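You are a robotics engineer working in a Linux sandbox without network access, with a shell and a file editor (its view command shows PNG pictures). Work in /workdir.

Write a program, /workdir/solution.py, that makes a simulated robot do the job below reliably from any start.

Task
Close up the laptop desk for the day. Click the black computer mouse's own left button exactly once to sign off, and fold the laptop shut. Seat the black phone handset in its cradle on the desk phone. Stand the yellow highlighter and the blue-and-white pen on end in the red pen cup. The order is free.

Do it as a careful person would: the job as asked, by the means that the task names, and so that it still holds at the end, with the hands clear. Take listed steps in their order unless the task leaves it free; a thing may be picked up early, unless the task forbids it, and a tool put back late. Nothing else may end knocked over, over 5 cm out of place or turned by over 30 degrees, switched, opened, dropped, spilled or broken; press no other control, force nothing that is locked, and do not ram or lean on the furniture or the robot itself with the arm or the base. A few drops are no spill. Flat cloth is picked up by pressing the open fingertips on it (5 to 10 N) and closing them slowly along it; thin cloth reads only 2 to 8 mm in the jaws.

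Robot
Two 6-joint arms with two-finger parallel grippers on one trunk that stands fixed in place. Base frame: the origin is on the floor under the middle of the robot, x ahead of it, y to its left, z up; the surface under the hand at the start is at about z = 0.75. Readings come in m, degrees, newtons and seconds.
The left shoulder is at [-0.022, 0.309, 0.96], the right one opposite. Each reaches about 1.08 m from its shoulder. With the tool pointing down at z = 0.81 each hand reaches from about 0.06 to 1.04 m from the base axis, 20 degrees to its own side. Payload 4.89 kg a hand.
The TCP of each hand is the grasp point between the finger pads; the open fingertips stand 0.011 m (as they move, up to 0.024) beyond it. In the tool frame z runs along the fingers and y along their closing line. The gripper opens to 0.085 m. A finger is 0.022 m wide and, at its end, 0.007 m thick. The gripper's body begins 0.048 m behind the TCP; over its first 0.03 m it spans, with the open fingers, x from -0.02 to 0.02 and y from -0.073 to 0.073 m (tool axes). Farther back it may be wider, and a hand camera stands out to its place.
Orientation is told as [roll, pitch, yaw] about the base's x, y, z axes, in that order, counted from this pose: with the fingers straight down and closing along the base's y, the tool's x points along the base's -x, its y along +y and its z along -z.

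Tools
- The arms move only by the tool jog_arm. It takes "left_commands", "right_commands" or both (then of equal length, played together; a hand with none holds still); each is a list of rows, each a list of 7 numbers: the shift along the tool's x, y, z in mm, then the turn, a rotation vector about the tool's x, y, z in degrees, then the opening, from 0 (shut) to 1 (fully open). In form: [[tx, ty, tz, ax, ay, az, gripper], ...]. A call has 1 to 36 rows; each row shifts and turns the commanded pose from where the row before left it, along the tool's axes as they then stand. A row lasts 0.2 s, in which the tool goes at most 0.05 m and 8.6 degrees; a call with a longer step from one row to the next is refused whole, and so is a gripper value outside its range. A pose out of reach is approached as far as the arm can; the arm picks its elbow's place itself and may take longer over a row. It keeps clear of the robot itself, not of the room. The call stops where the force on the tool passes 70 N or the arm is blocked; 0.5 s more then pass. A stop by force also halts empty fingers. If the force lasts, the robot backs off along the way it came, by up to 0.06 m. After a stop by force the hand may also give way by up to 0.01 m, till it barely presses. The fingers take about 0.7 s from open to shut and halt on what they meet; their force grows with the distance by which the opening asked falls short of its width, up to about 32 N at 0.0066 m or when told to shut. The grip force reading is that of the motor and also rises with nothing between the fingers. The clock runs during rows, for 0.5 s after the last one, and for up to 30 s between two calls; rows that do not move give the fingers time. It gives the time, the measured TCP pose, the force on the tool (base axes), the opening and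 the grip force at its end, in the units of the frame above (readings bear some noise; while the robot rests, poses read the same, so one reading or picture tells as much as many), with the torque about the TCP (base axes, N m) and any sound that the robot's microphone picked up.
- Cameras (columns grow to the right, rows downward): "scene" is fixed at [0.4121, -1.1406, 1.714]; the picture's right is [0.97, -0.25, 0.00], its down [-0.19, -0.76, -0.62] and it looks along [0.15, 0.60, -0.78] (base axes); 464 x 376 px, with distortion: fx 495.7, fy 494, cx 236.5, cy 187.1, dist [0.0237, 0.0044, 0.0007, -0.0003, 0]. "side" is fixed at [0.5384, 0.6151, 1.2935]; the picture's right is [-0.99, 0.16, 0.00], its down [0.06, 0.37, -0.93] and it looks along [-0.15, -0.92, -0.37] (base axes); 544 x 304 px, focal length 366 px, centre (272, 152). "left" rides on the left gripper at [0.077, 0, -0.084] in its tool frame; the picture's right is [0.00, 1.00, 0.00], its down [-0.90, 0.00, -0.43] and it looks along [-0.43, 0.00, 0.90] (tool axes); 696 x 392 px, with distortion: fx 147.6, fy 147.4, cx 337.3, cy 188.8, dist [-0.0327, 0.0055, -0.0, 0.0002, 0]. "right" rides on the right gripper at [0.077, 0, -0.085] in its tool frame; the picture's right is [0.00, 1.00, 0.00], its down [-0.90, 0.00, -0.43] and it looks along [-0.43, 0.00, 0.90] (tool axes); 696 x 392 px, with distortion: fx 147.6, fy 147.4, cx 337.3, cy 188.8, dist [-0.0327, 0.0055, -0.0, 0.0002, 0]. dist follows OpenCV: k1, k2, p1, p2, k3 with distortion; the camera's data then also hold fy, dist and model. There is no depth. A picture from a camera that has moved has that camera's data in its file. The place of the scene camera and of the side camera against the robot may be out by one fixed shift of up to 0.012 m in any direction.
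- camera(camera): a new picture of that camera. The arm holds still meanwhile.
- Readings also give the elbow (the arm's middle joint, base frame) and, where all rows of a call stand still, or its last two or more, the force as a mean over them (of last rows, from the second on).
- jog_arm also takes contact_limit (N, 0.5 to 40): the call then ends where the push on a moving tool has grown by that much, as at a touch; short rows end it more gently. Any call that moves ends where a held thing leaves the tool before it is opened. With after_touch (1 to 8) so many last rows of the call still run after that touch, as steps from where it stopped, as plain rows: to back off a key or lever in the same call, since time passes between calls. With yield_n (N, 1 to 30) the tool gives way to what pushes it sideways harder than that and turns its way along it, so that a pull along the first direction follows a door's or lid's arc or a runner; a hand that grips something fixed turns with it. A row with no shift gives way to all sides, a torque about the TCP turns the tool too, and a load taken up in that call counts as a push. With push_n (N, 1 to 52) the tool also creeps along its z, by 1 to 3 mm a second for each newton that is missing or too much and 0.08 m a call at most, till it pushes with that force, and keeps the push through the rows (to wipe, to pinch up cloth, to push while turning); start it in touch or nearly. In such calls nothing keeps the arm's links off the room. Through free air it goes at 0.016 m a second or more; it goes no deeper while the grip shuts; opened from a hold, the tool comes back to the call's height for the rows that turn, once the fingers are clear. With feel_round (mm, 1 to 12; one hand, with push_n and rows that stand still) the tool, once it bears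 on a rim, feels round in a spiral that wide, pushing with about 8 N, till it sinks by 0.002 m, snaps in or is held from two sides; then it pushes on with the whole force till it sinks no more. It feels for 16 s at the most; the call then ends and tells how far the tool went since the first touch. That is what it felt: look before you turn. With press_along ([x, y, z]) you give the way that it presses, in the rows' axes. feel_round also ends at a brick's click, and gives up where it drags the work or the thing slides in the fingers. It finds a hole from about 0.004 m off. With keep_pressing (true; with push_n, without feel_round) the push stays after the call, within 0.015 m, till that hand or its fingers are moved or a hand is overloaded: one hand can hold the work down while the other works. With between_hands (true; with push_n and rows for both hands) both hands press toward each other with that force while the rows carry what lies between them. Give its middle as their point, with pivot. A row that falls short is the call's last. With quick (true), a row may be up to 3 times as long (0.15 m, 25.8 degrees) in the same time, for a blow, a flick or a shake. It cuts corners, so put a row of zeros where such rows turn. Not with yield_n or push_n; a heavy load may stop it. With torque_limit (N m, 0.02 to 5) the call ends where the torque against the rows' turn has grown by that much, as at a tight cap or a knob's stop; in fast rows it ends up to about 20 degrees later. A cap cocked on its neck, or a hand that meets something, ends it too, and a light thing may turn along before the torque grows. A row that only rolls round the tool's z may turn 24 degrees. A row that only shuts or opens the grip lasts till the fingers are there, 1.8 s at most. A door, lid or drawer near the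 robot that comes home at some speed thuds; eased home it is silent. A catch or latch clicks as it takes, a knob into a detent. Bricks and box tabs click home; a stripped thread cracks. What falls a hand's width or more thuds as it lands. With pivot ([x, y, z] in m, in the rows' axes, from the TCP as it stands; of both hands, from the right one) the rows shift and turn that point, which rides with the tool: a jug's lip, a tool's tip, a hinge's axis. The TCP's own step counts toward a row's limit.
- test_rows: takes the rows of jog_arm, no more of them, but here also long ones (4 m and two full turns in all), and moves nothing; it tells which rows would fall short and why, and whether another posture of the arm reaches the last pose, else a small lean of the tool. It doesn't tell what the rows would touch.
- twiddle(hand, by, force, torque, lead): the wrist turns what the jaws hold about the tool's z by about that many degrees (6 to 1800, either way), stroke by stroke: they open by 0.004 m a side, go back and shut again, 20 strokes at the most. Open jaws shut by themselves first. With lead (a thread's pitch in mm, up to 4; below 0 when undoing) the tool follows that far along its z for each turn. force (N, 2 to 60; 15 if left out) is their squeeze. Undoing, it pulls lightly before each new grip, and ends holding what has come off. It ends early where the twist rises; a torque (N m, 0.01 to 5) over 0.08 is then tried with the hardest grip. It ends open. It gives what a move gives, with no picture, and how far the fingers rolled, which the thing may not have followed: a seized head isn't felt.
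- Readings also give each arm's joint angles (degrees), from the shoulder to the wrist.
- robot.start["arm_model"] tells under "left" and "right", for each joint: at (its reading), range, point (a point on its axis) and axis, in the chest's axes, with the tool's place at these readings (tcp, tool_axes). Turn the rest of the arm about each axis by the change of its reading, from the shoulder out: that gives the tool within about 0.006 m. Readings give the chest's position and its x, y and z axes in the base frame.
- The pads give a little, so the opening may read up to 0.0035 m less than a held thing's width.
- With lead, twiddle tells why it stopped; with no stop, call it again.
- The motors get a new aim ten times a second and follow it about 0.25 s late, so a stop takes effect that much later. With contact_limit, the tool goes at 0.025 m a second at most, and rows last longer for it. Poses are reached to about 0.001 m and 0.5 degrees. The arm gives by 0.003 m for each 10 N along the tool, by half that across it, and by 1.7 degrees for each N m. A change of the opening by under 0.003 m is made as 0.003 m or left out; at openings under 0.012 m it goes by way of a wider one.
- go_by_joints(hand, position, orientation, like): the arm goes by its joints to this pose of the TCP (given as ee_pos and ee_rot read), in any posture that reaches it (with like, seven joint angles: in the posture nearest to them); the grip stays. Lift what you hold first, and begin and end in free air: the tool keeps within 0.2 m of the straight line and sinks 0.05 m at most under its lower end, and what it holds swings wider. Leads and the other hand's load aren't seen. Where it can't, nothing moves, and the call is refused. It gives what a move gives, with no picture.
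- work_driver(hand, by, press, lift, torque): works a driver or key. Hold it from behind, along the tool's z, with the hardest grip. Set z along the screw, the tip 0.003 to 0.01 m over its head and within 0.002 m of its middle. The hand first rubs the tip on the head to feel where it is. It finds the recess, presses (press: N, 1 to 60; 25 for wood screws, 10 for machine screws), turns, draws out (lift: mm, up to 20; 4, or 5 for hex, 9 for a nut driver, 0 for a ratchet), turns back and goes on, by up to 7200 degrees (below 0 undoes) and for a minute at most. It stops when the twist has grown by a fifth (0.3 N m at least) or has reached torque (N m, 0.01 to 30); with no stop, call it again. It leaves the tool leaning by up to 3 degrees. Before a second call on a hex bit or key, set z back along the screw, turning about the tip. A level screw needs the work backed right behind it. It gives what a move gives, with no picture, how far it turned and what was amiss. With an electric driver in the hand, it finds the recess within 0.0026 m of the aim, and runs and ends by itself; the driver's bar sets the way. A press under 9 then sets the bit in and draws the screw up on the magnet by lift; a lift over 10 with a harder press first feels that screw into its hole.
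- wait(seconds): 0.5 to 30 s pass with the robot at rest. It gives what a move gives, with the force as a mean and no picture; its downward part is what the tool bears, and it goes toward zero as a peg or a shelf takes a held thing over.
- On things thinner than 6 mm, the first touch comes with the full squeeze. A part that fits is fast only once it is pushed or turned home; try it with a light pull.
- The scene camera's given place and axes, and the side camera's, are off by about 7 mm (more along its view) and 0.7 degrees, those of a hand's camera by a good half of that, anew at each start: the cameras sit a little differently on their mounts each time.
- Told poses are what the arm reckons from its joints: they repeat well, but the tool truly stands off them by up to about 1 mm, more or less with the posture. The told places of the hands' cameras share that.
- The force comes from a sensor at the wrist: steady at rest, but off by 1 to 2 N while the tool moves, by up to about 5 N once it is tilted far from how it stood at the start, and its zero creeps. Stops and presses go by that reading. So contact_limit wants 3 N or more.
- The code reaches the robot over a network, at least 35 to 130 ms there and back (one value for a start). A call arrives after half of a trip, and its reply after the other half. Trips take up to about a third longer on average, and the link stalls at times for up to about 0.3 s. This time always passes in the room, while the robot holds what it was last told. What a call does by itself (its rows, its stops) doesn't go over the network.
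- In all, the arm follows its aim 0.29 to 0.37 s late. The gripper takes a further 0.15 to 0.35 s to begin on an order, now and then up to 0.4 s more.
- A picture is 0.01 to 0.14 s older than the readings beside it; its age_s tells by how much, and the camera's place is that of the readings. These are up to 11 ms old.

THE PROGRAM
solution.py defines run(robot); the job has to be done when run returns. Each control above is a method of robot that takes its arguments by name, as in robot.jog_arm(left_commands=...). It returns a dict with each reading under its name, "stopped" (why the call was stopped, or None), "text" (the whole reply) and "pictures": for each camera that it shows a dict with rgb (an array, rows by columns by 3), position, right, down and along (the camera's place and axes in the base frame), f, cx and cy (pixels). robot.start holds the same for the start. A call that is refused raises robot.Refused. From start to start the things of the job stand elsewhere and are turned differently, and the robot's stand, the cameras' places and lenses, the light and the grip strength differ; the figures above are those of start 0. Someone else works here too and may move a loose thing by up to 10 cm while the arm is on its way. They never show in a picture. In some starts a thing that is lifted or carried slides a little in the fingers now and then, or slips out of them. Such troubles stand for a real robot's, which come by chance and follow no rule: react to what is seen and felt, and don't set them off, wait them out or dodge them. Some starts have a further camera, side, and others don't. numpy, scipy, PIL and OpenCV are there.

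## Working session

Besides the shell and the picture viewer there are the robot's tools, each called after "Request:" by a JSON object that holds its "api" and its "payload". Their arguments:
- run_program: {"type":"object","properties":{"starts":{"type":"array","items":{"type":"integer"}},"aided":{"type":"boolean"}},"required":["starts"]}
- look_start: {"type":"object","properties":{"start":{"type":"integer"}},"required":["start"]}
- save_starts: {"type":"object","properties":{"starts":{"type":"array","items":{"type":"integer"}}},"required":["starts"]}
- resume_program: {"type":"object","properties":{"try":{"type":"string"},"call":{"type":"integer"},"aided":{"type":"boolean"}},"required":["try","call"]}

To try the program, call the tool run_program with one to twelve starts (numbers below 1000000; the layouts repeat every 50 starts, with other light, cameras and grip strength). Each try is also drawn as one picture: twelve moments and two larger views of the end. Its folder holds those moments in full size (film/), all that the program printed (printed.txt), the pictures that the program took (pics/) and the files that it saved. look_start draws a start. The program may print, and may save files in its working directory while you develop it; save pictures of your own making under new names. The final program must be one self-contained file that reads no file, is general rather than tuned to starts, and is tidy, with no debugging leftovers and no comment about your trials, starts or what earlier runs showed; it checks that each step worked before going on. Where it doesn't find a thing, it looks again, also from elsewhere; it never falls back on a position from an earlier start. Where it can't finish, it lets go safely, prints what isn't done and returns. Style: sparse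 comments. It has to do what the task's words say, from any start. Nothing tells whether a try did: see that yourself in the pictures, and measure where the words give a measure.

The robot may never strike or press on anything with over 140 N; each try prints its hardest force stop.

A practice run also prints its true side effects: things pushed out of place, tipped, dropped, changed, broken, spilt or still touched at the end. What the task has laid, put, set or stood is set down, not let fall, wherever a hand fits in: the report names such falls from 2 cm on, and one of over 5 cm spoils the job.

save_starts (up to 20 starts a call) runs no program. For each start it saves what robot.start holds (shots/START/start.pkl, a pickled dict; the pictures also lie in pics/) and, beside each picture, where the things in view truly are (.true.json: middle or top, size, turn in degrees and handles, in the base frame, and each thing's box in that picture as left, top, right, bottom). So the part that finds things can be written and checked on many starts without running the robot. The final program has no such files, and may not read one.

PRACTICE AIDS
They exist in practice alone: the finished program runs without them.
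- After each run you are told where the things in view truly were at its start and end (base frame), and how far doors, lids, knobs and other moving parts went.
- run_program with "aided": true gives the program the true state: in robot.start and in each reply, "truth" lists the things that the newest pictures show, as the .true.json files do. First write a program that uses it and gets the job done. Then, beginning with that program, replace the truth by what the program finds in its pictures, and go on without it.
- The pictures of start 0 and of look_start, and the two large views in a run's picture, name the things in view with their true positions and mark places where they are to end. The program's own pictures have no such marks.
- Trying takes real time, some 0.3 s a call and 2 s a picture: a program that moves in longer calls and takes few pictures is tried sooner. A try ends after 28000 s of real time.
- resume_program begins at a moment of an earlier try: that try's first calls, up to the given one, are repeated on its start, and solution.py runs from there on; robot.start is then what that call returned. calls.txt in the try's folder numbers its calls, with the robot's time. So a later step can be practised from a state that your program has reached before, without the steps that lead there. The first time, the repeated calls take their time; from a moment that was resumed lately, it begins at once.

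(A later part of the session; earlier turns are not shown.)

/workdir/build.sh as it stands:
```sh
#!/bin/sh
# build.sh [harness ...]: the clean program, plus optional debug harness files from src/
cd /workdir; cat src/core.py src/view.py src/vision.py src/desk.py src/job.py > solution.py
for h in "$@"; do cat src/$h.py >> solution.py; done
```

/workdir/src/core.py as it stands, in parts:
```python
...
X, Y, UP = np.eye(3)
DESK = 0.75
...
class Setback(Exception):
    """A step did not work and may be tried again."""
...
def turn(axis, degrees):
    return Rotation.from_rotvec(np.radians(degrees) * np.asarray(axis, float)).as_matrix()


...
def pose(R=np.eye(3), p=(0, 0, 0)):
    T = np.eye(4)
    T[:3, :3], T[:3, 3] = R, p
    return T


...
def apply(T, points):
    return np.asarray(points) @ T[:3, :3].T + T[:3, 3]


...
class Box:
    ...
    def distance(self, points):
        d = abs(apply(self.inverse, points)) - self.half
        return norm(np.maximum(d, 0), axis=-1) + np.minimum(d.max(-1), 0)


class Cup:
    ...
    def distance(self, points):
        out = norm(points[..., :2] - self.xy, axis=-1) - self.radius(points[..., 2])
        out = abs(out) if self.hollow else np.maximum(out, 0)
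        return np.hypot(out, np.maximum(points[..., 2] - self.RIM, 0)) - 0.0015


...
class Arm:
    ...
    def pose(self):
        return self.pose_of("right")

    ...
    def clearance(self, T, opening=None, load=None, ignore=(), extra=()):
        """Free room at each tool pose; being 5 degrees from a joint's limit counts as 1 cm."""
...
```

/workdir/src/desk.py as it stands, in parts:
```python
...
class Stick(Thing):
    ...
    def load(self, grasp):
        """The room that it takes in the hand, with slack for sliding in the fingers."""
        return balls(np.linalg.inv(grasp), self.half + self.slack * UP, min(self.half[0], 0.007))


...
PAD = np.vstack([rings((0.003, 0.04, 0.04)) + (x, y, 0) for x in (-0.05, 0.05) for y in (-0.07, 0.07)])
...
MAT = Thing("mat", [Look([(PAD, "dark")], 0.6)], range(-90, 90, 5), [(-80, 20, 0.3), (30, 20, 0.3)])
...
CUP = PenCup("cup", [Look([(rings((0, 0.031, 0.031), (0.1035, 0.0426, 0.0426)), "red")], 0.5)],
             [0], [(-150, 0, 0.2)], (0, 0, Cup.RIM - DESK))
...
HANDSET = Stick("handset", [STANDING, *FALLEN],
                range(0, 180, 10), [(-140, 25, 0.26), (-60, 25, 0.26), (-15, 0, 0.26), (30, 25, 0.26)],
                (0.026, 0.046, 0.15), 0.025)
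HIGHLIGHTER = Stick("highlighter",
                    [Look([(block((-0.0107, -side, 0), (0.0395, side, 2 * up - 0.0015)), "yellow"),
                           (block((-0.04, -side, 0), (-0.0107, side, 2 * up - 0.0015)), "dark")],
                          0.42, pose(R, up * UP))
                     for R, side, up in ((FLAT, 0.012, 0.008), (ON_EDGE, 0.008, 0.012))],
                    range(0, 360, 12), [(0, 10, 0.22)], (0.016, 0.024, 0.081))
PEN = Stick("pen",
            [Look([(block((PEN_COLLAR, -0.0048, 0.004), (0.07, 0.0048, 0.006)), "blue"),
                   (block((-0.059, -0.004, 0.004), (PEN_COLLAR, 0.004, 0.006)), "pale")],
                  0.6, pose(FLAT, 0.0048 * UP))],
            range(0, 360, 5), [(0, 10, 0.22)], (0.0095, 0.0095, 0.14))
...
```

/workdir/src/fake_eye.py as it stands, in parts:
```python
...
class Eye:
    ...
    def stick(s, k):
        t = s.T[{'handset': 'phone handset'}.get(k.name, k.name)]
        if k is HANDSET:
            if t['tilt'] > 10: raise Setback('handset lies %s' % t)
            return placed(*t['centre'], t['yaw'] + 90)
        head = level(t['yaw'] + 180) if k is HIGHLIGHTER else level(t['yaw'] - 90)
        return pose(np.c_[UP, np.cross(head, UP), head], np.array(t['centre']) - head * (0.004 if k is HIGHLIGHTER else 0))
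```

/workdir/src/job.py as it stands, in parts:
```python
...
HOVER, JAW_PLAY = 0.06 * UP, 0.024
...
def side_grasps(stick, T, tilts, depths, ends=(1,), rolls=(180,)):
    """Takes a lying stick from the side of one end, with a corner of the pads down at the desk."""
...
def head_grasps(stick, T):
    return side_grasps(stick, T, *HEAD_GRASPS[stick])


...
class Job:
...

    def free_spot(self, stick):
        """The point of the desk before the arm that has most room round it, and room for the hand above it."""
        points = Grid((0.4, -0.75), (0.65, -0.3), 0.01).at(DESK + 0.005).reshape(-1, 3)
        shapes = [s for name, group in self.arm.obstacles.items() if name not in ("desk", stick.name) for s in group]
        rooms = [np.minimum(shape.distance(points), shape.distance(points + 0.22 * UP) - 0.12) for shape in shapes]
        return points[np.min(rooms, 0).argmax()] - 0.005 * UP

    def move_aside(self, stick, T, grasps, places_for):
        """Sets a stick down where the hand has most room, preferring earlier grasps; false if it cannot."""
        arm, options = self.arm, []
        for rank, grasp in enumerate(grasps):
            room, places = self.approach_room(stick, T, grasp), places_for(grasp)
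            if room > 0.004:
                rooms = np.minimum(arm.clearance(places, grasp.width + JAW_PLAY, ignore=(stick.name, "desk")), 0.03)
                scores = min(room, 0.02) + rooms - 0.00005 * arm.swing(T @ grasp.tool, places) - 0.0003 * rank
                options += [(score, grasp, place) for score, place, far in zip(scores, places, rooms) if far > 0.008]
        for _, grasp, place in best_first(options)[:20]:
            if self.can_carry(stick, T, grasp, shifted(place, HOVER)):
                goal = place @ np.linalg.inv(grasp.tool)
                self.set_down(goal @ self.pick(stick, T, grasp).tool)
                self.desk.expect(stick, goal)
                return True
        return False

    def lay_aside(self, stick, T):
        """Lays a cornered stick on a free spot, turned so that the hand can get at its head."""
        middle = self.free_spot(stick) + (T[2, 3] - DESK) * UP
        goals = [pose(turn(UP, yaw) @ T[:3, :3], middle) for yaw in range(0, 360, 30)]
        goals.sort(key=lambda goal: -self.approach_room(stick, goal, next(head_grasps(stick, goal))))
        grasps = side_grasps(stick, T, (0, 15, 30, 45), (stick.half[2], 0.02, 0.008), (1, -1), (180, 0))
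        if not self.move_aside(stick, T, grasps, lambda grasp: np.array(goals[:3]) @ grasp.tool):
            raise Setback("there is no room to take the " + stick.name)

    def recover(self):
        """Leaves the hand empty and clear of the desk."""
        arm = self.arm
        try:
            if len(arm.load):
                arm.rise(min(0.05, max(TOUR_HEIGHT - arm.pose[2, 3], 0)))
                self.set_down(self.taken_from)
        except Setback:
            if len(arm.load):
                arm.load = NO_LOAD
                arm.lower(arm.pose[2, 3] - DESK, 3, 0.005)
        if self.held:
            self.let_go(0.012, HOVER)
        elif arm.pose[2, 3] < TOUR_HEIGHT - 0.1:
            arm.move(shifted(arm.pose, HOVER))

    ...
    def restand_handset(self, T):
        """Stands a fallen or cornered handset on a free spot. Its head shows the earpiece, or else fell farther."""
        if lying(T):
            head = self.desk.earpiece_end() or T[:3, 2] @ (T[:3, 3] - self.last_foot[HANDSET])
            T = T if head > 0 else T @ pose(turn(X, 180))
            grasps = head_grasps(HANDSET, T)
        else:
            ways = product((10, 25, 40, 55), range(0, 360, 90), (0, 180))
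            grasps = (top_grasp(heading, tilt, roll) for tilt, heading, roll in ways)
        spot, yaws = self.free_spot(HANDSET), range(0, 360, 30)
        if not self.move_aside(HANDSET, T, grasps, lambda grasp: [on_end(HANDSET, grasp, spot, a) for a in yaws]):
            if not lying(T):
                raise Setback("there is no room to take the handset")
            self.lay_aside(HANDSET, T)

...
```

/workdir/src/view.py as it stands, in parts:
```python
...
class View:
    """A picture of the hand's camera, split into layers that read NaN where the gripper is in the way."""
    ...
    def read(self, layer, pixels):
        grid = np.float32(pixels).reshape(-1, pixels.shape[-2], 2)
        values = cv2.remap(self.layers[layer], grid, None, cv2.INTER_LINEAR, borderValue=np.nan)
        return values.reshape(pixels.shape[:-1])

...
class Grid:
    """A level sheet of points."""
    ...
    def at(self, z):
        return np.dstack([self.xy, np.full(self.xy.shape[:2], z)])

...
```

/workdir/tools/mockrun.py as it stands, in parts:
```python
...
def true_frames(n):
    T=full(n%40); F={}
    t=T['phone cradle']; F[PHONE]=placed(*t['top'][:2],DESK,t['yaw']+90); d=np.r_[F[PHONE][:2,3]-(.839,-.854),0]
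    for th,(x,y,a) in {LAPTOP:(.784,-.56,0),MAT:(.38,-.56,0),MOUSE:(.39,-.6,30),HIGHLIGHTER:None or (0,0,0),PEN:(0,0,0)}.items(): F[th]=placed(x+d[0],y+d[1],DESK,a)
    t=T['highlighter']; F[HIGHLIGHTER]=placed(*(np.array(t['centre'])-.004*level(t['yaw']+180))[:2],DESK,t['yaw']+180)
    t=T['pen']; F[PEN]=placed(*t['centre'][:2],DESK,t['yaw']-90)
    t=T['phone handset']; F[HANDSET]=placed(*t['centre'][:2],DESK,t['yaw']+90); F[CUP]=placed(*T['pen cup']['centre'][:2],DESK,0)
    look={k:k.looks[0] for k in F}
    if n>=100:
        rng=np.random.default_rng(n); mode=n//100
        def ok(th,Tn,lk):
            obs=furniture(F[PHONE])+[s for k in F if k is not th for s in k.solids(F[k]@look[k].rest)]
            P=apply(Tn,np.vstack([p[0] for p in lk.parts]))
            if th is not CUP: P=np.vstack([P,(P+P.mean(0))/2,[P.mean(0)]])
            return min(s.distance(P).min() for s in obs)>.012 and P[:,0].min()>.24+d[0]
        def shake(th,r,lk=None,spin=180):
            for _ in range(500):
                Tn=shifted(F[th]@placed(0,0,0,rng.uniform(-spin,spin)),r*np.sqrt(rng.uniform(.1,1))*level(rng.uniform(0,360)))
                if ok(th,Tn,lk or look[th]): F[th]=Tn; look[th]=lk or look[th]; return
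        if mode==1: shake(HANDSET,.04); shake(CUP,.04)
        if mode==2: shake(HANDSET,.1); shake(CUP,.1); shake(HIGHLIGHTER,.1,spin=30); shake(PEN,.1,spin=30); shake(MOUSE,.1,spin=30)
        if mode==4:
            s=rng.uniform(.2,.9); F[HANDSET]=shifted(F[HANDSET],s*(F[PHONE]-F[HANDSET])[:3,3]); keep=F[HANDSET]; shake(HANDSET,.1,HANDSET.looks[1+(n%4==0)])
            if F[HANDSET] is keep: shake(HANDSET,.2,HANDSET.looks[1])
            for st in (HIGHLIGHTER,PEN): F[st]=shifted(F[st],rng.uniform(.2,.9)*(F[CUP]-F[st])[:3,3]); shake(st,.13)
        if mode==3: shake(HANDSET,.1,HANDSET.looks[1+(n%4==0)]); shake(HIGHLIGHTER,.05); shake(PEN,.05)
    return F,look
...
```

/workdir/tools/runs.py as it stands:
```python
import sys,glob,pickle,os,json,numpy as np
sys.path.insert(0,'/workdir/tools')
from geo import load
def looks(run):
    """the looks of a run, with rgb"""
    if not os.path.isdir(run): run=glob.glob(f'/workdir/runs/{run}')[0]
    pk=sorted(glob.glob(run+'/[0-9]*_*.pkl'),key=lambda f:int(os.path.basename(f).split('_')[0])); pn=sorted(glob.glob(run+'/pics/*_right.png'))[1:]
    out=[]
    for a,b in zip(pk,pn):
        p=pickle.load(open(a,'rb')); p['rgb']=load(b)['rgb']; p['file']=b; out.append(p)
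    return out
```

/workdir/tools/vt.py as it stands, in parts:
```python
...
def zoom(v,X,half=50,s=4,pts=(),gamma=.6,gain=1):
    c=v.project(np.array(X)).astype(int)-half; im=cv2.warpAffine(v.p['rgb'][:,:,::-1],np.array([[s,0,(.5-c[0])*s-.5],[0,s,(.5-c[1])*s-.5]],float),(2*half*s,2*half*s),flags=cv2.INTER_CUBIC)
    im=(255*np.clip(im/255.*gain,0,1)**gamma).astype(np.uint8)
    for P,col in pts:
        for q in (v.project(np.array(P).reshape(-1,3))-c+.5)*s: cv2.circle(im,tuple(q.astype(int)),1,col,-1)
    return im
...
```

```bash
cd /workdir && python3 - <<'EOF'
def edit(p,pairs):
    s=open(p).read()
    for a,b in pairs:
        assert s.count(a)==1,(p,a,s.count(a)); s=s.replace(a,b)
    open(p,'w').write(s)
s=open('src/job.py').read()
a=s.index('    def free_spot(self'); b=s.index('    def move_aside')
s=s[:a]+'''    def free_spots(self, stick):
        """Bare points of the desk before the arm, and the room round each for the stick and the hand above it."""
        points = Grid((0.4, -0.75), (0.66, -0.3), 0.02).at(DESK + 0.002).reshape(-1, 3)
        shapes = [s for name, group in self.arm.obstacles.items() if name not in ("desk", stick.name) for s in group]
        rooms = [np.minimum(shape.distance(points), shape.distance(points + 0.22 * UP) - 0.12) for shape in shapes]
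        return points - 0.002 * UP, np.min(rooms, 0)

'''+s[b:]
a=s.index('    def lay_aside(self'); b=s.index('    def recover')
s=s[:a]+'''    def lay_aside(self, stick, T):
        """Lays a cornered stick on a free spot, turned so that the hand can get at its head."""
        spots, rooms = self.free_spots(stick)
        goals = np.array([pose(turn(UP, yaw) @ T[:3, :3], spot + (T[2, 3] - DESK) * UP)
                          for spot in spots[rooms >= min(rooms.max(), stick.half[2] + 0.01)] for yaw in range(0, 360, 15)])
        then = next(head_grasps(stick, T))
        rooms = self.arm.clearance(goals @ then.tool, then.width + JAW_PLAY, ignore=(stick.name, "desk"))
        goals = goals[rooms > min(rooms.max() - 0.004, 0.02)]
        grasps = side_grasps(stick, T, (0, 15, 30, 45), (stick.half[2], 0.02, 0.008), (1, -1), (180, 0))
        if not self.move_aside(stick, T, grasps, lambda grasp: goals[::len(goals) // 20 + 1] @ grasp.tool):
            raise Setback("there is no room to take the " + stick.name)

'''+s[b:]
open('src/job.py','w').write(s)
edit('src/job.py',[("""        spot, yaws = self.free_spot(HANDSET), range(0, 360, 30)
""","""        spots, rooms = self.free_spots(HANDSET)
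        spot, yaws = spots[rooms.argmax()], range(0, 360, 30)
""")])
edit('tools/mockrun.py',[("""        if mode==3:""","""        if mode>=5: shake({5:CUP,6:PEN,7:HIGHLIGHTER,8:HANDSET}[mode],.1,spin=4)
        if mode==3:""")])
EOF
grep -n "MAT = \|PAD = " src/desk.py; grep -n '"desk"' src/*.py | cut -c1-170
```

```text
45:PAD = np.vstack([rings((0.003, 0.04, 0.04)) + (x, y, 0) for x in (-0.05, 0.05) for y in (-0.07, 0.07)])
60:MAT = Thing("mat", [Look([(PAD, "dark")], 0.6)], range(-90, 90, 5), [(-80, 20, 0.3), (30, 20, 0.3)])
src/core.py:185:            "desk": [Box(pose(), (-1, -2, 0), (2, 2, DESK))]}
src/job.py:85:                                       ignore=(stick.name, "desk"))
src/job.py:140:        shapes = [s for name, group in self.arm.obstacles.items() if name not in ("desk", stick.name) for s in group]
src/job.py:150:                rooms = np.minimum(arm.clearance(places, grasp.width + JAW_PLAY, ignore=(stick.name, "desk")), 0.03)
src/job.py:167:        rooms = self.arm.clearance(goals @ then.tool, then.width + JAW_PLAY, ignore=(stick.name, "desk"))
src/job.py:352:        tight = arm.clearance(poses, opening, load, ("cup", "desk", stick.name), [wall]).reshape(-1, len(drops))
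```

```bash
cd /workdir && python3 - <<'EOF'
def edit(p,pairs):
    s=open(p).read()
    for a,b in pairs:
        assert s.count(a)==1,(p,a,s.count(a)); s=s.replace(a,b)
    open(p,'w').write(s)
edit('src/job.py',[("""        points = Grid((0.4, -0.75), (0.66, -0.3), 0.02).at(DESK + 0.002).reshape(-1, 3)
""","""        points = Grid((0.4, -0.75), (0.66, -0.3), 0.02).at(DESK).reshape(-1, 3)
        if MAT in self.desk.seen:
            points = points[Box(self.desk[MAT], PAD.min(0), PAD.max(0)).distance(points) > 0.045]
"""),("return points - 0.002 * UP, np.min(rooms, 0)","return points, np.min(rooms, 0)"),
("""        goals = np.array([pose(turn(UP, yaw) @ T[:3, :3], spot + (T[2, 3] - DESK) * UP)
                          for spot in spots[rooms >= min(rooms.max(), stick.half[2] + 0.01)] for yaw in range(0, 360, 15)])
""","""        spots = spots[rooms >= min(rooms.max(), stick.half[2] + 0.01)] + (T[2, 3] - DESK) * UP
        goals = np.array([pose(turn(UP, yaw) @ T[:3, :3], spot) for spot, yaw in product(spots, range(0, 360, 15))])
""")])
edit('tools/mockrun.py',[("MAT:(.38,-.56,0)","MAT:(.385,-.56,10)")])
EOF
./build.sh;  (OMP_NUM_THREADS=1 timeout 570 python3 tools/mockrun.py 203 234 300-325 400-412 > v/m1.txt 2>&1 & OMP_NUM_THREADS=1 timeout 570 python3 tools/mockrun.py 500-545 > v/m2.txt 2>&1; wait; cat v/m1.txt v/m2.txt | grep -v "All done" | cut -c1-330; cat v/m1.txt v/m2.txt | grep -c "All done"; grep PUT v/m2.txt | cut -c1-200; grep -c PUT v/m1.txt)
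```

```text
234 [[0.56, -0.42, -108], [0.31, -0.3, 19], [0.43, -0.08, 99], [0.35, -0.23, -72], [0.84, -0.8, -50]] rows 912 cpu 11 | hs tilt 20 sc 0.012 | lid y0.00 t50 x-1 | Setback: there is no room to take the highlighter | Setback: there is no room to take the highlighter | Setback: there is no room to take the highlighter | pen t20 d0 t
404 [[0.6, -0.61, -54], [0.27, -0.23, -116], [0.32, -0.02, -169], [0.34, -0.22, 0], [0.84, -0.8, -50]] rows 1045 cpu 9 | PUT [ 0.56 -0.47] | hs tilt 20 sc 0.012 | lid y0.00 t50 x-1 | Setback: there is no room to take the highlighter | Setback: there is no room to take the highlighter | Setback: there is no room to take the highl
85
501  rows 852 cpu 13 | hs tilt 20 sc 0.012 | lid y0.00 t50 x-1 | PUT [ 0.54 -0.47] | hig t60 d0 tool16 | pen t40 d0 tool46 | chk | All done.
514  rows 841 cpu 8 | hs tilt 20 sc 0.012 | lid y0.00 t50 x-1 | PUT [ 0.52 -0.43] | hig t50 d6 tool26 | pen t40 d0 tool44 | chk | All done.
516  rows 831 cpu 11 | hs tilt 24 sc 0.005 | lid y0.00 t50 x-1 | PUT [ 0.62 -0.47] | hig t50 d6 tool26 | pen t40 d0 tool44 | chk | All done.
538  rows 845 cpu 9 | hs tilt 20 sc 0.012 | lid y0.00 t50 x-1 | PUT [ 0.54 -0.47] | hig t60 d0 tool16 | pen t40 d0 tool44 | chk | All done.
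40
```

```bash
cd /workdir && (OMP_NUM_THREADS=1 timeout 570 python3 tools/mockrun.py 600-625 700-720 > v/m1.txt 2>&1 & OMP_NUM_THREADS=1 timeout 570 python3 tools/mockrun.py 800-830 721-735 > v/m2.txt 2>&1; wait; cat v/m1.txt v/m2.txt | grep -v "All done" | cut -c1-330; cat v/m1.txt v/m2.txt | grep -c "All done"; grep -h PUT v/m?.txt | cut -c1-200)
cat > src/force.py <<'EOF'


# ======== forces the lay-aside paths once (not part of the program)
_cg, _once = Job.cup_grasp, set()
def cg(s, stick, T):
    if stick not in _once:
        _once.add(stick); return None
    return _cg(s, stick, T)
Job.cup_grasp = cg
EOF
./build.sh debug force
```

```text
93
621  rows 865 cpu 11 | hs tilt 20 sc 0.012 | lid y0.00 t50 x-1 | hig t60 d0 tool16 | PUT [ 0.56 -0.51] | pen t30 d0 tool54 | chk | All done.
814  rows 1083 cpu 17 | Setback: there is no clear way | PUT [ 0.58 -0.71] | Setback: there is no clear way | PUT [ 0.58 -0.71] | Setback: there is no clear way | PUT [ 0.58 -0.71] | lid y0.00 t50 x-1
830  rows 865 cpu 11 | PUT [ 0.56 -0.47] | hs tilt 20 sc 0.012 | lid y0.00 t50 x-1 | hig t60 d0 tool16 | pen t40 d0 tool44 | chk | All done.
```

Request:
{"api": "run_program", "payload": {"starts": [2279,3014,3036], "aided": true}}

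```text
start 2279: the program ran to its end; ended at 419 s after 249 calls; force stops 0; side effects: none; picture: runs/024_start2279/film.png
truly, at the start (base frame, m): computer mouse left key middle [0.407, -0.527, 0.784], slid to -0.0 (shut 0.0, open 0.002); phone handset middle [0.453, -0.686, 0.825], turned -77.0 degrees; phone cradle top [0.839, -0.803, 0.762], turned -140.0 degrees; laptop lid middle [0.866, -0.51, 0.879], turned to 75.0 degrees (shut 0.0, open 125.0); highlighter middle [0.364, -0.319, 0.758], turned 178.0 degrees; pen cup middle [0.353, -0.198, 0.803], turned -89.0 degrees; pen middle [0.36, -0.01, 0.755], turned -180.0 degrees; laser copier power key middle [0.556, -0.775, 0.988], slid to -0.0 (shut 0.0, open 0.003); task lamp head middle [0.713, -0.625, 1.356], turned to -0.0 degrees (shut -30.0, open 40.0); laser copier scan key middle [0.388, -0.909, 0.988], slid to -0.0 (shut 0.0, open 0.003); keyboard c key middle [0.517, -0.023, 0.768], slid to -0.0 (shut 0.0, open 0.003); keyboard x key middle [0.511, -0.005, 0.768], slid to -0.0 (shut 0.0, open 0.003); keyboard alt key middle [0.486, 0.007, 0.767], slid to -0.0 (shut 0.0, open 0.003); keyboard v key middle [0.522, -0.041, 0.768], slid to -0.0 (shut 0.0, open 0.003); keyboard z key middle [0.505, 0.013, 0.768], slid to -0.0 (shut 0.0, open 0.003); keyboard space key middle [0.51, -0.071, 0.767], slid to -0.0 (shut 0.0, open 0.003)
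truly, at the end (base frame, m): computer mouse left key middle [0.407, -0.527, 0.784], slid to -0.0 (shut 0.0, open 0.002); phone handset middle [0.838, -0.806, 0.837], turned -142.0 degrees; phone cradle top [0.839, -0.803, 0.762], turned -140.0 degrees; laptop lid middle [0.785, -0.51, 0.775], turned to -0.0 degrees (shut 0.0, open 125.0); highlighter middle [0.361, -0.214, 0.799], turned -61.0 degrees; pen cup middle [0.353, -0.198, 0.803], turned -89.0 degrees; pen middle [0.34, -0.179, 0.824], turned -166.0 degrees; highlighter cap middle [0.357, -0.208, 0.77], turned -61.0 degrees; keyboard right alt key middle [0.533, -0.148, 0.767], slid to -0.0 (shut 0.0, open 0.003); keyboard right ctrl key middle [0.543, -0.18, 0.767], slid to -0.0 (shut 0.0, open 0.003); keyboard left key middle [0.554, -0.216, 0.767], slid to -0.0 (shut 0.0, open 0.003); keyboard down key middle [0.56, -0.235, 0.767], slid to -0.0 (shut 0.0, open 0.003); keyboard space key middle [0.51, -0.071, 0.767], slid to -0.0 (shut 0.0, open 0.003); keyboard right key middle [0.565, -0.253, 0.767], slid to -0.0 (shut 0.0, open 0.003); keyboard slash key middle [0.555, -0.15, 0.768], slid to -0.0 (shut 0.0, open 0.003); keyboard point key middle [0.55, -0.132, 0.768], slid to -0.0 (shut 0.0, open 0.003)
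truly, parts that move: computer mouse left key slides from 0 (shut) to 2 (open) mm: -0 at the start, -0 to -0 on the way, -0 at the end; laptop lid turns from 0 (shut) to 125 (open) degrees: 75 at the start, -0 to 75 on the way, -0 at the end; laser copier power key slides from 0 (shut) to 3 (open) mm: -0 at the start, -0 to -0 on the way, -0 at the end; task lamp head turns from -30 (shut) to 40 (open) degrees: -0 at the start, -0 to -0 on the way, -0 at the end; laser copier scan key slides from 0 (shut) to 3 (open) mm: -0 at the start, -0 to -0 on the way, -0 at the end; keyboard c key slides from 0 (shut) to 3 (open) mm: -0 at the start, -0 to -0 on the way, -0 at the end; keyboard x key slides from 0 (shut) to 3 (open) mm: -0 at the start, -0 to -0 on the way, -0 at the end; keyboard alt key slides from 0 (shut) to 3 (open) mm: -0 at the start, -0 to -0 on the way, -0 at the end
Setback: the highlighter had to be laid on a free spot first
Setback: the pen had to be laid on a free spot first
All done.

start 3014: the program ran to its end; ended at 405 s after 250 calls; force stops 0; side effects: none; picture: runs/024_start3014/film.png
truly, at the start (base frame, m): computer mouse left key middle [0.407, -0.527, 0.784], slid to -0.0 (shut 0.0, open 0.002); phone handset middle [0.619, -0.69, 0.825], turned -16.0 degrees; phone cradle top [0.839, -0.803, 0.762], turned -140.0 degrees; laptop lid middle [0.866, -0.51, 0.879], turned to 75.0 degrees (shut 0.0, open 125.0); highlighter middle [0.364, -0.319, 0.758], turned 178.0 degrees; pen cup middle [0.296, -0.202, 0.803], turned -45.0 degrees; pen middle [0.36, -0.01, 0.755], turned -180.0 degrees; laser copier scan key middle [0.388, -0.909, 0.988], slid to -0.0 (shut 0.0, open 0.003); laser copier copy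 key middle [0.353, -0.937, 0.988], slid to -0.0 (shut 0.0, open 0.003); laser copier power key middle [0.556, -0.775, 0.988], slid to -0.0 (shut 0.0, open 0.003); copier toner door middle [0.458, -0.868, 0.848], turned to 0.0 degrees (shut 0.0, open 90.0); desk stapler arm middle [0.368, -0.79, 0.791], turned to -0.0 degrees (shut 0.0, open 8.0); wad of bills middle [0.572, -0.979, 1.052], turned -149.0 degrees; laser copier lid middle [0.567, -1.005, 1.014], turned to -0.0 degrees (shut 0.0, open 75.0); charging lead middle [0.322, -0.776, 0.752]; desk stapler middle [0.372, -0.787, 0.767], turned -55.0 degrees
truly, at the end (base frame, m): computer mouse left key middle [0.407, -0.528, 0.784], slid to -0.0 (shut 0.0, open 0.002); phone handset middle [0.837, -0.806, 0.837], turned 40.0 degrees; phone cradle top [0.839, -0.803, 0.762], turned -140.0 degrees; laptop lid middle [0.785, -0.51, 0.775], turned to -0.0 degrees (shut 0.0, open 125.0); highlighter middle [0.297, -0.218, 0.799], turned -77.0 degrees; pen cup middle [0.294, -0.201, 0.803], turned -46.0 degrees; pen middle [0.282, -0.181, 0.824], turned -151.0 degrees; highlighter cap middle [0.295, -0.21, 0.77], turned -77.0 degrees; keyboard right alt key middle [0.533, -0.148, 0.767], slid to -0.0 (shut 0.0, open 0.003); keyboard right ctrl key middle [0.543, -0.18, 0.767], slid to -0.0 (shut 0.0, open 0.003); keyboard space key middle [0.51, -0.071, 0.767], slid to -0.0 (shut 0.0, open 0.003); keyboard left key middle [0.554, -0.216, 0.767], slid to -0.0 (shut 0.0, open 0.003); keyboard down key middle [0.56, -0.235, 0.767], slid to -0.0 (shut 0.0, open 0.003); mouse mat middle [0.385, -0.51, 0.751], turned -80.0 degrees; keyboard point key middle [0.55, -0.132, 0.768], slid to -0.0 (shut 0.0, open 0.003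); keyboard slash key middle [0.555, -0.15, 0.768], slid to -0.0 (shut 0.0, open 0.003)
truly, parts that move: computer mouse left key slides from 0 (shut) to 2 (open) mm: -0 at the start, -0 to -0 on the way, -0 at the end; laptop lid turns from 0 (shut) to 125 (open) degrees: 75 at the start, -0 to 75 on the way, -0 at the end; laser copier scan key slides from 0 (shut) to 3 (open) mm: -0 at the start, -0 to -0 on the way, -0 at the end; laser copier copy key slides from 0 (shut) to 3 (open) mm: -0 at the start, -0 to -0 on the way, -0 at the end; laser copier power key slides from 0 (shut) to 3 (open) mm: -0 at the start, -0 to -0 on the way, -0 at the end; copier toner door turns from 0 (shut) to 90 (open) degrees: 0 at the start, 0 to 0 on the way, -0 at the end; desk stapler arm turns from 0 (shut) to 8 (open) degrees: -0 at the start, -0 to -0 on the way, -0 at the end; laser copier lid turns from 0 (shut) to 75 (open) degrees: -0 at the start, -0 to -0 on the way, -0 at the end
Setback: the highlighter had to be laid on a free spot first
Setback: the pen had to be laid on a free spot first
All done.

start 3036: the program ran to its end; ended at 614 s after 403 calls; force stops 0; side effects: none; picture: runs/024_start3036/film.png
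truly, at the start (base frame, m): computer mouse left key middle [0.507, -0.577, 0.784], slid to -0.0 (shut 0.0, open 0.002); phone handset middle [0.649, -0.728, 0.825], turned 57.0 degrees; phone cradle top [0.939, -0.853, 0.762], turned -140.0 degrees; laptop lid middle [0.966, -0.56, 0.879], turned to 75.0 degrees (shut 0.0, open 125.0); highlighter middle [0.464, -0.369, 0.758], turned 178.0 degrees; pen cup middle [0.418, -0.294, 0.803], turned -174.0 degrees; pen middle [0.46, -0.06, 0.755], turned -180.0 degrees; keyboard ctrl key middle [0.576, -0.012, 0.767], slid to -0.0 (shut 0.0, open 0.003); keyboard alt key middle [0.586, -0.043, 0.767], slid to -0.0 (shut 0.0, open 0.003); keyboard shift key middle [0.597, -0.007, 0.768], slid to -0.0 (shut 0.0, open 0.003); keyboard z key middle [0.605, -0.037, 0.768], slid to -0.0 (shut 0.0, open 0.003); computer mouse right key middle [0.518, -0.597, 0.784], slid to -0.0 (shut 0.0, open 0.002); keyboard x key middle [0.611, -0.055, 0.768], slid to -0.0 (shut 0.0, open 0.003); keyboard space key middle [0.61, -0.121, 0.767], slid to -0.0 (shut 0.0, open 0.003); keyboard c key middle [0.617, -0.073, 0.768], slid to -0.0 (shut 0.0, open 0.003); keyboard v key middle [0.622, -0.091, 0.768], slid to -0.0 (shut 0.0, open 0.003)
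truly, at the end (base frame, m): computer mouse left key middle [0.507, -0.577, 0.784], slid to -0.0 (shut 0.0, open 0.002); phone handset middle [0.938, -0.856, 0.837], turned 40.0 degrees; phone cradle top [0.939, -0.853, 0.762], turned -140.0 degrees; laptop lid middle [0.885, -0.56, 0.775], turned to -0.0 degrees (shut 0.0, open 125.0); highlighter middle [0.421, -0.323, 0.799], turned -77.0 degrees; pen cup middle [0.418, -0.306, 0.803], turned -177.0 degrees; pen middle [0.419, -0.253, 0.82], turned 124.0 degrees; highlighter cap middle [0.419, -0.315, 0.77], turned -77.0 degrees; mouse mat middle [0.485, -0.56, 0.751], turned -80.0 degrees; computer mouse middle [0.49, -0.6, 0.771], turned -60.0 degrees; computer mouse right key middle [0.518, -0.597, 0.784], slid to -0.0 (shut 0.0, open 0.002); keyboard left key middle [0.654, -0.266, 0.767], slid to -0.0 (shut 0.0, open 0.003); keyboard right ctrl key middle [0.643, -0.23, 0.767], slid to -0.0 (shut 0.0, open 0.003); keyboard down key middle [0.66, -0.285, 0.767], slid to -0.0 (shut 0.0, open 0.003); keyboard right alt key middle [0.633, -0.198, 0.767], slid to -0.0 (shut 0.0, open 0.003); keyboard right key middle [0.665, -0.303, 0.767], slid to -0.0 (shut 0.0, open 0.003)
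truly, parts that move: computer mouse left key slides from 0 (shut) to 2 (open) mm: -0 at the start, -0 to -0 on the way, -0 at the end; laptop lid turns from 0 (shut) to 125 (open) degrees: 75 at the start, -0 to 75 on the way, -0 at the end; keyboard ctrl key slides from 0 (shut) to 3 (open) mm: -0 at the start, -0 to -0 on the way, -0 at the end; keyboard alt key slides from 0 (shut) to 3 (open) mm: -0 at the start, -0 to -0 on the way, -0 at the end; keyboard shift key slides from 0 (shut) to 3 (open) mm: -0 at the start, -0 to -0 on the way, -0 at the end; keyboard z key slides from 0 (shut) to 3 (open) mm: -0 at the start, -0 to -0 on the way, -0 at the end; computer mouse right key slides from 0 (shut) to 2 (open) mm: -0 at the start, -0 to -0 on the way, -0 at the end; keyboard x key slides from 0 (shut) to 3 (open) mm: -0 at the start, -0 to -0 on the way, -0 at the end
Setback: it slipped out of the fingers
Setback: it slipped out of the fingers
Setback: the highlighter has moved
Setback: it slipped out of the fingers
Setback: the pen does not stand in the cup
Setback: the pen is not in sight
Setback: the pen is not in sight
Setback: there is no room for a close look
Setback: the pen is not in sight
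All done.
```

```bash
cd /workdir && grep -v "carry" runs/024_start3036/log.txt | cut -c1-190 | sed -n '/lid 75/,$p' | grep -v "see laptop" | tail -n +10
```

```text
  232  see cup pic 33 1 views look 0 margin 0.36/-0.50 [ 0.4 -1.4  0.1]
  234  see cup pic 34 1 views look 0 margin 0.39/-0.50 [ 0.3 -1.1 -0.4]
  236  see cup pic 35 1 views look 0 margin 0.36/-0.56 [ 0.3 -1.4 -0.1]
  241    feel 5 free [0.4883, -0.3727, 0.7832] [-0.3, -0.5, 0.7] 0.0484 
  247    feel 3 touch [0.4877, -0.372, 0.773] [-0.5, -0.4, 1.3] 0.0484 
  250  picked highlighter width 0.024 axis tilt 75 [-0.5 -0.3 -0.2]
  252   STOP stopped in row 5 (right hand): the held thing left the tool; the commanded pose  [0.5411, -0.4102, 0.8369]
  252 >>> Setback: it slipped out of the fingers
  260  see cup pic 37 1 views look 0 margin 0.47/-0.74 [ 0.9 -0.4 -0.1]
  261  in_cup highlighter False pic 38 90
  267  see highlighter pic 39 1 views look 0 margin 0.38/-0.13 [  7.5   0.5 179.5]
  268  see cup pic 40 1 views look 0 margin 0.36/-0.50 [ 0.5 -0.8 -0.5]
  273  see cup pic 41 1 views look 0 margin 0.46/-0.45 [-1.7  0.9  0.5]
  275  see cup pic 42 1 views look 0 margin 0.46/-0.50 [-1.6 -0.1  0.4]
  277 >>> Setback: the highlighter has moved
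  284  see cup pic 44 1 views look 0 margin 0.47/-0.75 [ 0.6 -0.8 -0.1]
  285  in_cup highlighter False pic 45 90
  290  see highlighter pic 46 1 views look 0 margin 0.36/-9.00 [  7.5   0.5 178.9]
  291  see cup pic 47 1 views look 0 margin 0.34/-0.46 [ 0.6 -1.  -0.1]
  296  see cup pic 48 1 views look 0 margin 0.46/-0.44 [-1.1  0.1 -0.4]
  298  see cup pic 49 1 views look 0 margin 0.43/-0.50 [-2.3  1.3  0.5]
  304    feel 5 free [0.5253, -0.3967, 0.7786] [-1.1, -1.1, 1.9] 0.048 
  307    feel 3 touch [0.5252, -0.3967, 0.7698] [-1.2, -1.1, 2.8] 0.048 
  311  picked highlighter width 0.024 axis tilt 30 [ 0.4  0.3 -0.7]
  316  see cup pic 51 1 views look 0 margin 0.27/-0.50 [0.1 0.1 0.4]
  323    feel 3 free [0.4197, -0.304, 0.8573] [-0.9, -0.5, 0.4] 0.024 in hand [ 6.3  0.1 40.1] tilt 166
  327    feel 3 free [0.42, -0.304, 0.84] [0.0, -0.4, 0.6] 0.024 in hand [ 6.2 -0.  39.8] tilt 166
  334  see cup pic 52 1 views look 0 margin 0.47/-0.75 [ 0.4 -0.1 -0.5]
  335  see highlighter pic 53 1 views look 0 margin -0.22/-0.22 [-103.7  133.   164.2]
  335  in_cup highlighter True pic 53 164
  337  see cup pic 54 1 views look 0 margin 0.47/-0.75 [ 0.2 -0.1  0. ]
  338  see highlighter pic 55 1 views look 0 margin -0.22/-0.24 [-84.  127.4 164.7]
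  338  in_cup pen False pic 55 90
  344  see pen pic 56 1 views look 0 margin 0.32/-0.11 [-0.9  0.1 -0.1]
  345  see cup pic 57 1 views look 0 margin 0.45/-0.31 [ 0.2  2.5 -0.5]
  350  see cup pic 58 1 views look 0 margin -0.50/-0.50 [ 0.2 -0.1  0. ]
  352  see cup pic 59 1 views look 0 margin -0.50/-0.50 [ 0.2 -0.1  0. ]
  357    feel 5 free [0.46, -0.0715, 0.7807] [0.3, -0.2, 1.1] 0.0337 
  361    feel 3 touch [0.46, -0.0724, 0.7729] [-0.2, -0.2, 0.8] 0.0337 
  364  picked pen width 0.0103 axis tilt 90 [-0.6  0.3 -0.6]
  366   STOP stopped in row 5 (right hand): the held thing left the tool; the commanded pose  [0.5192, -0.2283, 0.8353]
  366 >>> Setback: it slipped out of the fingers
  377  see cup pic 61 1 views look 0 margin 0.47/-0.75 [ 0.4 -0.1  0. ]
  378  see highlighter pic 62 1 views look 0 margin -0.21/-0.22 [-73.8 125.  -13.5]
  378  in_cup pen False pic 62 90
  384  see pen pic 63 1 views look 0 margin 0.32/-0.12 [-1.6  1.   0.3]
  386  see pen pic 64 1 views look 0 margin 0.32/-0.10 [-2.   0.4  0.5]
  387  see cup pic 65 1 views look 0 margin 0.45/-0.14 [0.3 2.1 0. ]
  394  see cup pic 66 1 views look 0 margin 0.47/-0.25 [-0.1  0.1 -0. ]
  396  see cup pic 67 1 views look 0 margin 0.45/-0.20 [ 1.6  1.7 -0.1]
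  401    feel 5 free [0.5052, -0.1001, 0.7834] [-0.2, -0.9, 0.2] 0.0332 
  404    feel 3 touch [0.5055, -0.1001, 0.7752] [-0.1, -1.3, 1.2] 0.0332 
  407  picked pen width 0.0103 axis tilt 60 [-0.6 -0.4  0. ]
  414  see cup pic 69 1 views look 0 margin 0.45/-0.50 [-0.  -0.8  0.1]
  416  pen_in_hand pic 70 was [31.1 -0.6 43.7] now [31.1 -0.6 43.7] true [18.8 -0.1 56.1] tip moved 0
  423   moved highlighter [0.421, -0.311, 0.799] -> [0.421, -0.319, 0.799] -75.0 -76.0 164 tcp [0.4184, -0.2869, 0.8931]
  423   moved pen cup [0.418, -0.295, 0.803] -> [0.418, -0.302, 0.803] -175.0 -176.0 0 tcp [0.4184, -0.2869, 0.8931]
  423    feel 3 free [0.4184, -0.2869, 0.8931] [-1.7, 0.7, 1.9] 0.0103 in hand [18.9  0.1 55.7] tilt 14
  427   moved highlighter [0.421, -0.319, 0.799] -> [0.421, -0.323, 0.799] -76.0 -77.0 164 tcp [0.418, -0.2863, 0.8755]
  427   moved pen cup [0.418, -0.302, 0.803] -> [0.418, -0.306, 0.803] -176.0 -177.0 0 tcp [0.418, -0.2863, 0.8755]
  427    feel 3 free [0.418, -0.2863, 0.8755] [-1.0, 0.4, 1.2] 0.0103 in hand [19.6 -0.3 55.5] tilt 14
  428   moved pen [0.418, -0.253, 0.827] -> [0.419, -0.253, 0.82] 121.0 124.0 11 tcp [0.418, -0.2864, 0.8755]
  439  see cup pic 71 1 views look 0 margin 0.43/-0.77 [ 0.8 -0.6  0. ]
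  440  see highlighter pic 72 1 views look 0 margin -0.20/-0.22 [-85.1 123.6 -12.1]
  440  in_cup pen False pic 72 11
  440 >>> Setback: the pen does not stand in the cup
  442  see cup pic 73 1 views look 0 margin 0.47/-0.76 [ 1.1 -0.9  0.2]
  443  see highlighter pic 74 1 views look 0 margin -0.20/-0.24 [-74.7 120.9 -12.2]
  443  in_cup pen False pic 74 11
  449  see pen pic 75 1 views look 0 margin -0.54/-0.57 [-72.   12.9 106.2]
  475  see pen pic 82 7 views look 0 margin -0.23/-0.26 [626.3  32.5 130.2]
  475 >>> Setback: the pen is not in sight
  485  see cup pic 83 1 views look 0 margin 0.47/-0.75 [ 0.9 -0.9  0.1]
  486  see highlighter pic 84 1 views look 0 margin -0.22/-9.00 [-74.9 121.1 -12.2]
  486  in_cup pen False pic 84 11
  493  see pen pic 85 1 views look 0 margin -0.18/-0.47 [ -75.   -48.2 -143.1]
  516  see pen pic 91 6 views look 0 margin -0.24/-0.33 [580.9 113.6 -70. ]
  516 >>> Setback: the pen is not in sight
  525  see cup pic 92 1 views look 0 margin 0.47/-0.74 [ 0.9 -0.9  0.1]
  526  see highlighter pic 93 1 views look 0 margin -0.21/-0.25 [-68.6 119.4 166.8]
  526  in_cup pen False pic 93 11
  531  see pen pic 94 1 views look 0 margin -0.46/-0.50 [ 145.4 -101.2 -133. ]
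  557  see pen pic 101 7 views look 0 margin -0.15/-0.17 [553.4  92.9 -31.6]
  557 >>> Setback: there is no room for a close look
  566  see cup pic 102 1 views look 0 margin 0.47/-0.74 [ 1.1 -0.9  0.3]
  568  see highlighter pic 103 1 views look 0 margin -0.19/-0.26 [-76.1 121.9 -11.5]
  568  in_cup pen False pic 103 11
  574  see pen pic 104 1 views look 0 margin -0.26/-0.40 [ -57.4  -22.6 -152.1]
  600  see pen pic 111 7 views look 0 margin -0.21/-0.26 [627.5  32.1 131. ]
  600 >>> Setback: the pen is not in sight
  610  see cup pic 112 1 views look 0 margin 0.47/-0.74 [ 0.9 -0.9  0.4]
  611  see highlighter pic 113 1 views look 0 margin -0.20/-0.24 [-90.5 124.7 -12.1]
  611  see pen pic 113 1 views look 0 margin -0.46/-0.46 [-177.  -119.3 -124.6]
  611  in_cup pen True pic 113 11
  613  see cup pic 114 1 views look 0 margin 0.47/-0.74 [ 1.3 -0.9 -0.4]
  614  see highlighter pic 115 1 views look 0 margin -0.19/-9.00 [-79.1 121.8 -12.1]
  614  in_cup highlighter True pic 115 164
  614 >>> All done.
```

View /workdir/runs/024_start3036/film.png

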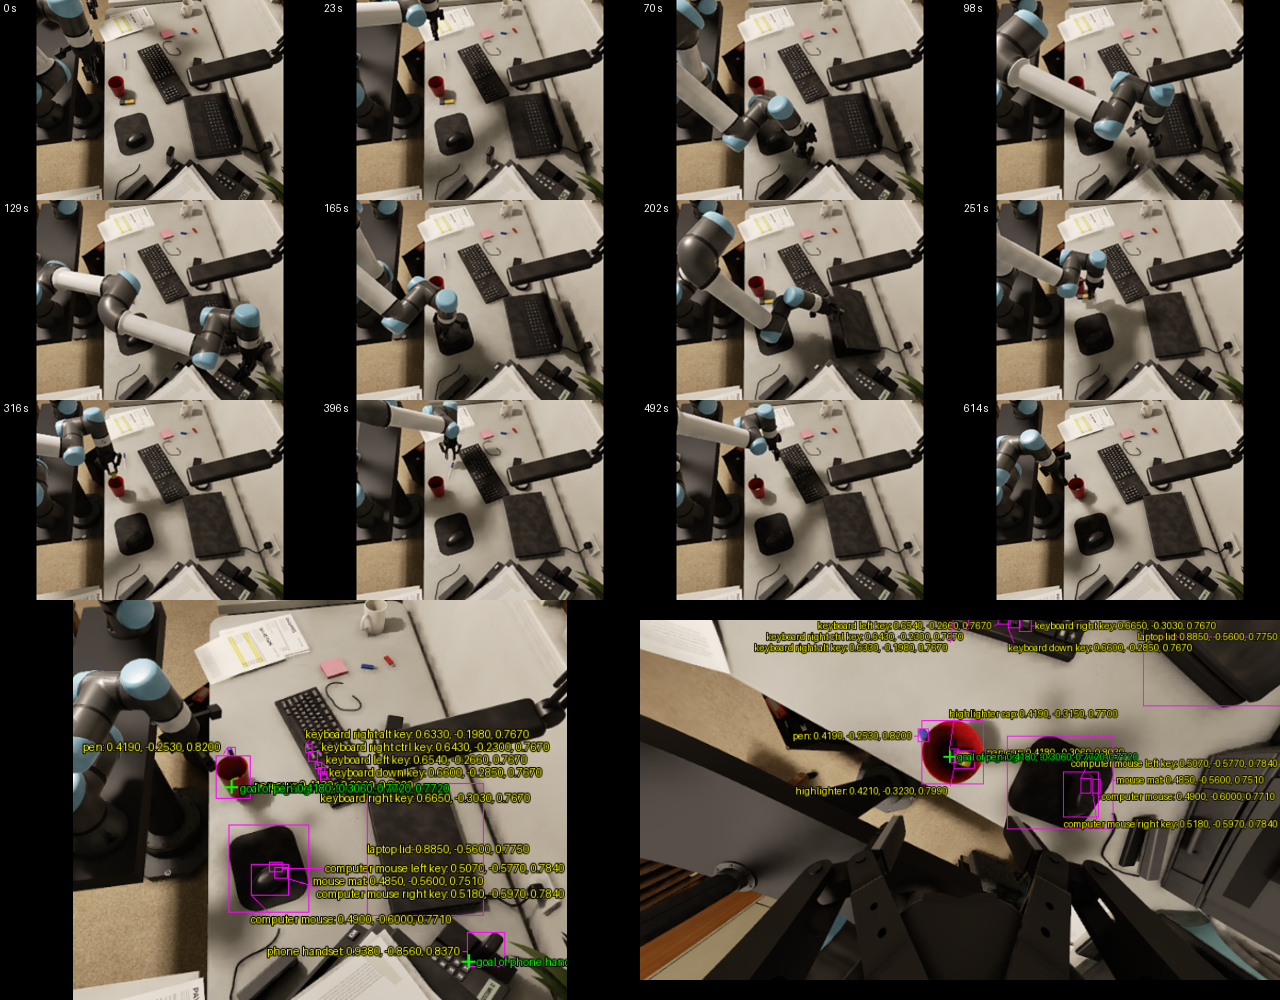

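```bash
cd /workdir; cat > exp/pih.py <<'EOF'
import sys; sys.path.insert(0,'/workdir/tools')
from vt import *
def load_view(run,n):
    pk=sorted(glob.glob(run+'/[0-9]*_*.pkl'),key=lambda f:int(os.path.basename(f).split('_')[0])); pn=sorted(glob.glob(run+'/pics/*_right.png'))[1:]
    p=pickle.load(open(pk[n-1],'rb')); p['rgb']=load(pn[n-1])['rgb']; v=View(p,p['pose'],p['width'],p['mount']); v.p=p; return v
if __name__=='__main__':
    run='/workdir/runs/024_start3036'; ims=[]
    for n in (68,69,70):
        v=load_view(run,n); ims.append(zoom(v,apply(v.tool,(0.02,0,.05)),60,4,gamma=.8))
    for n in (72,74,113):
        v=load_view(run,n); ims.append(zoom(v,(.418,-.306,.855),60,4,gamma=.8))
    cv2.imwrite('v/a.png',np.vstack([np.hstack(ims[:3]),np.hstack(ims[3:])]))
EOF
python3 exp/pih.py
```

```text
(no output)
```

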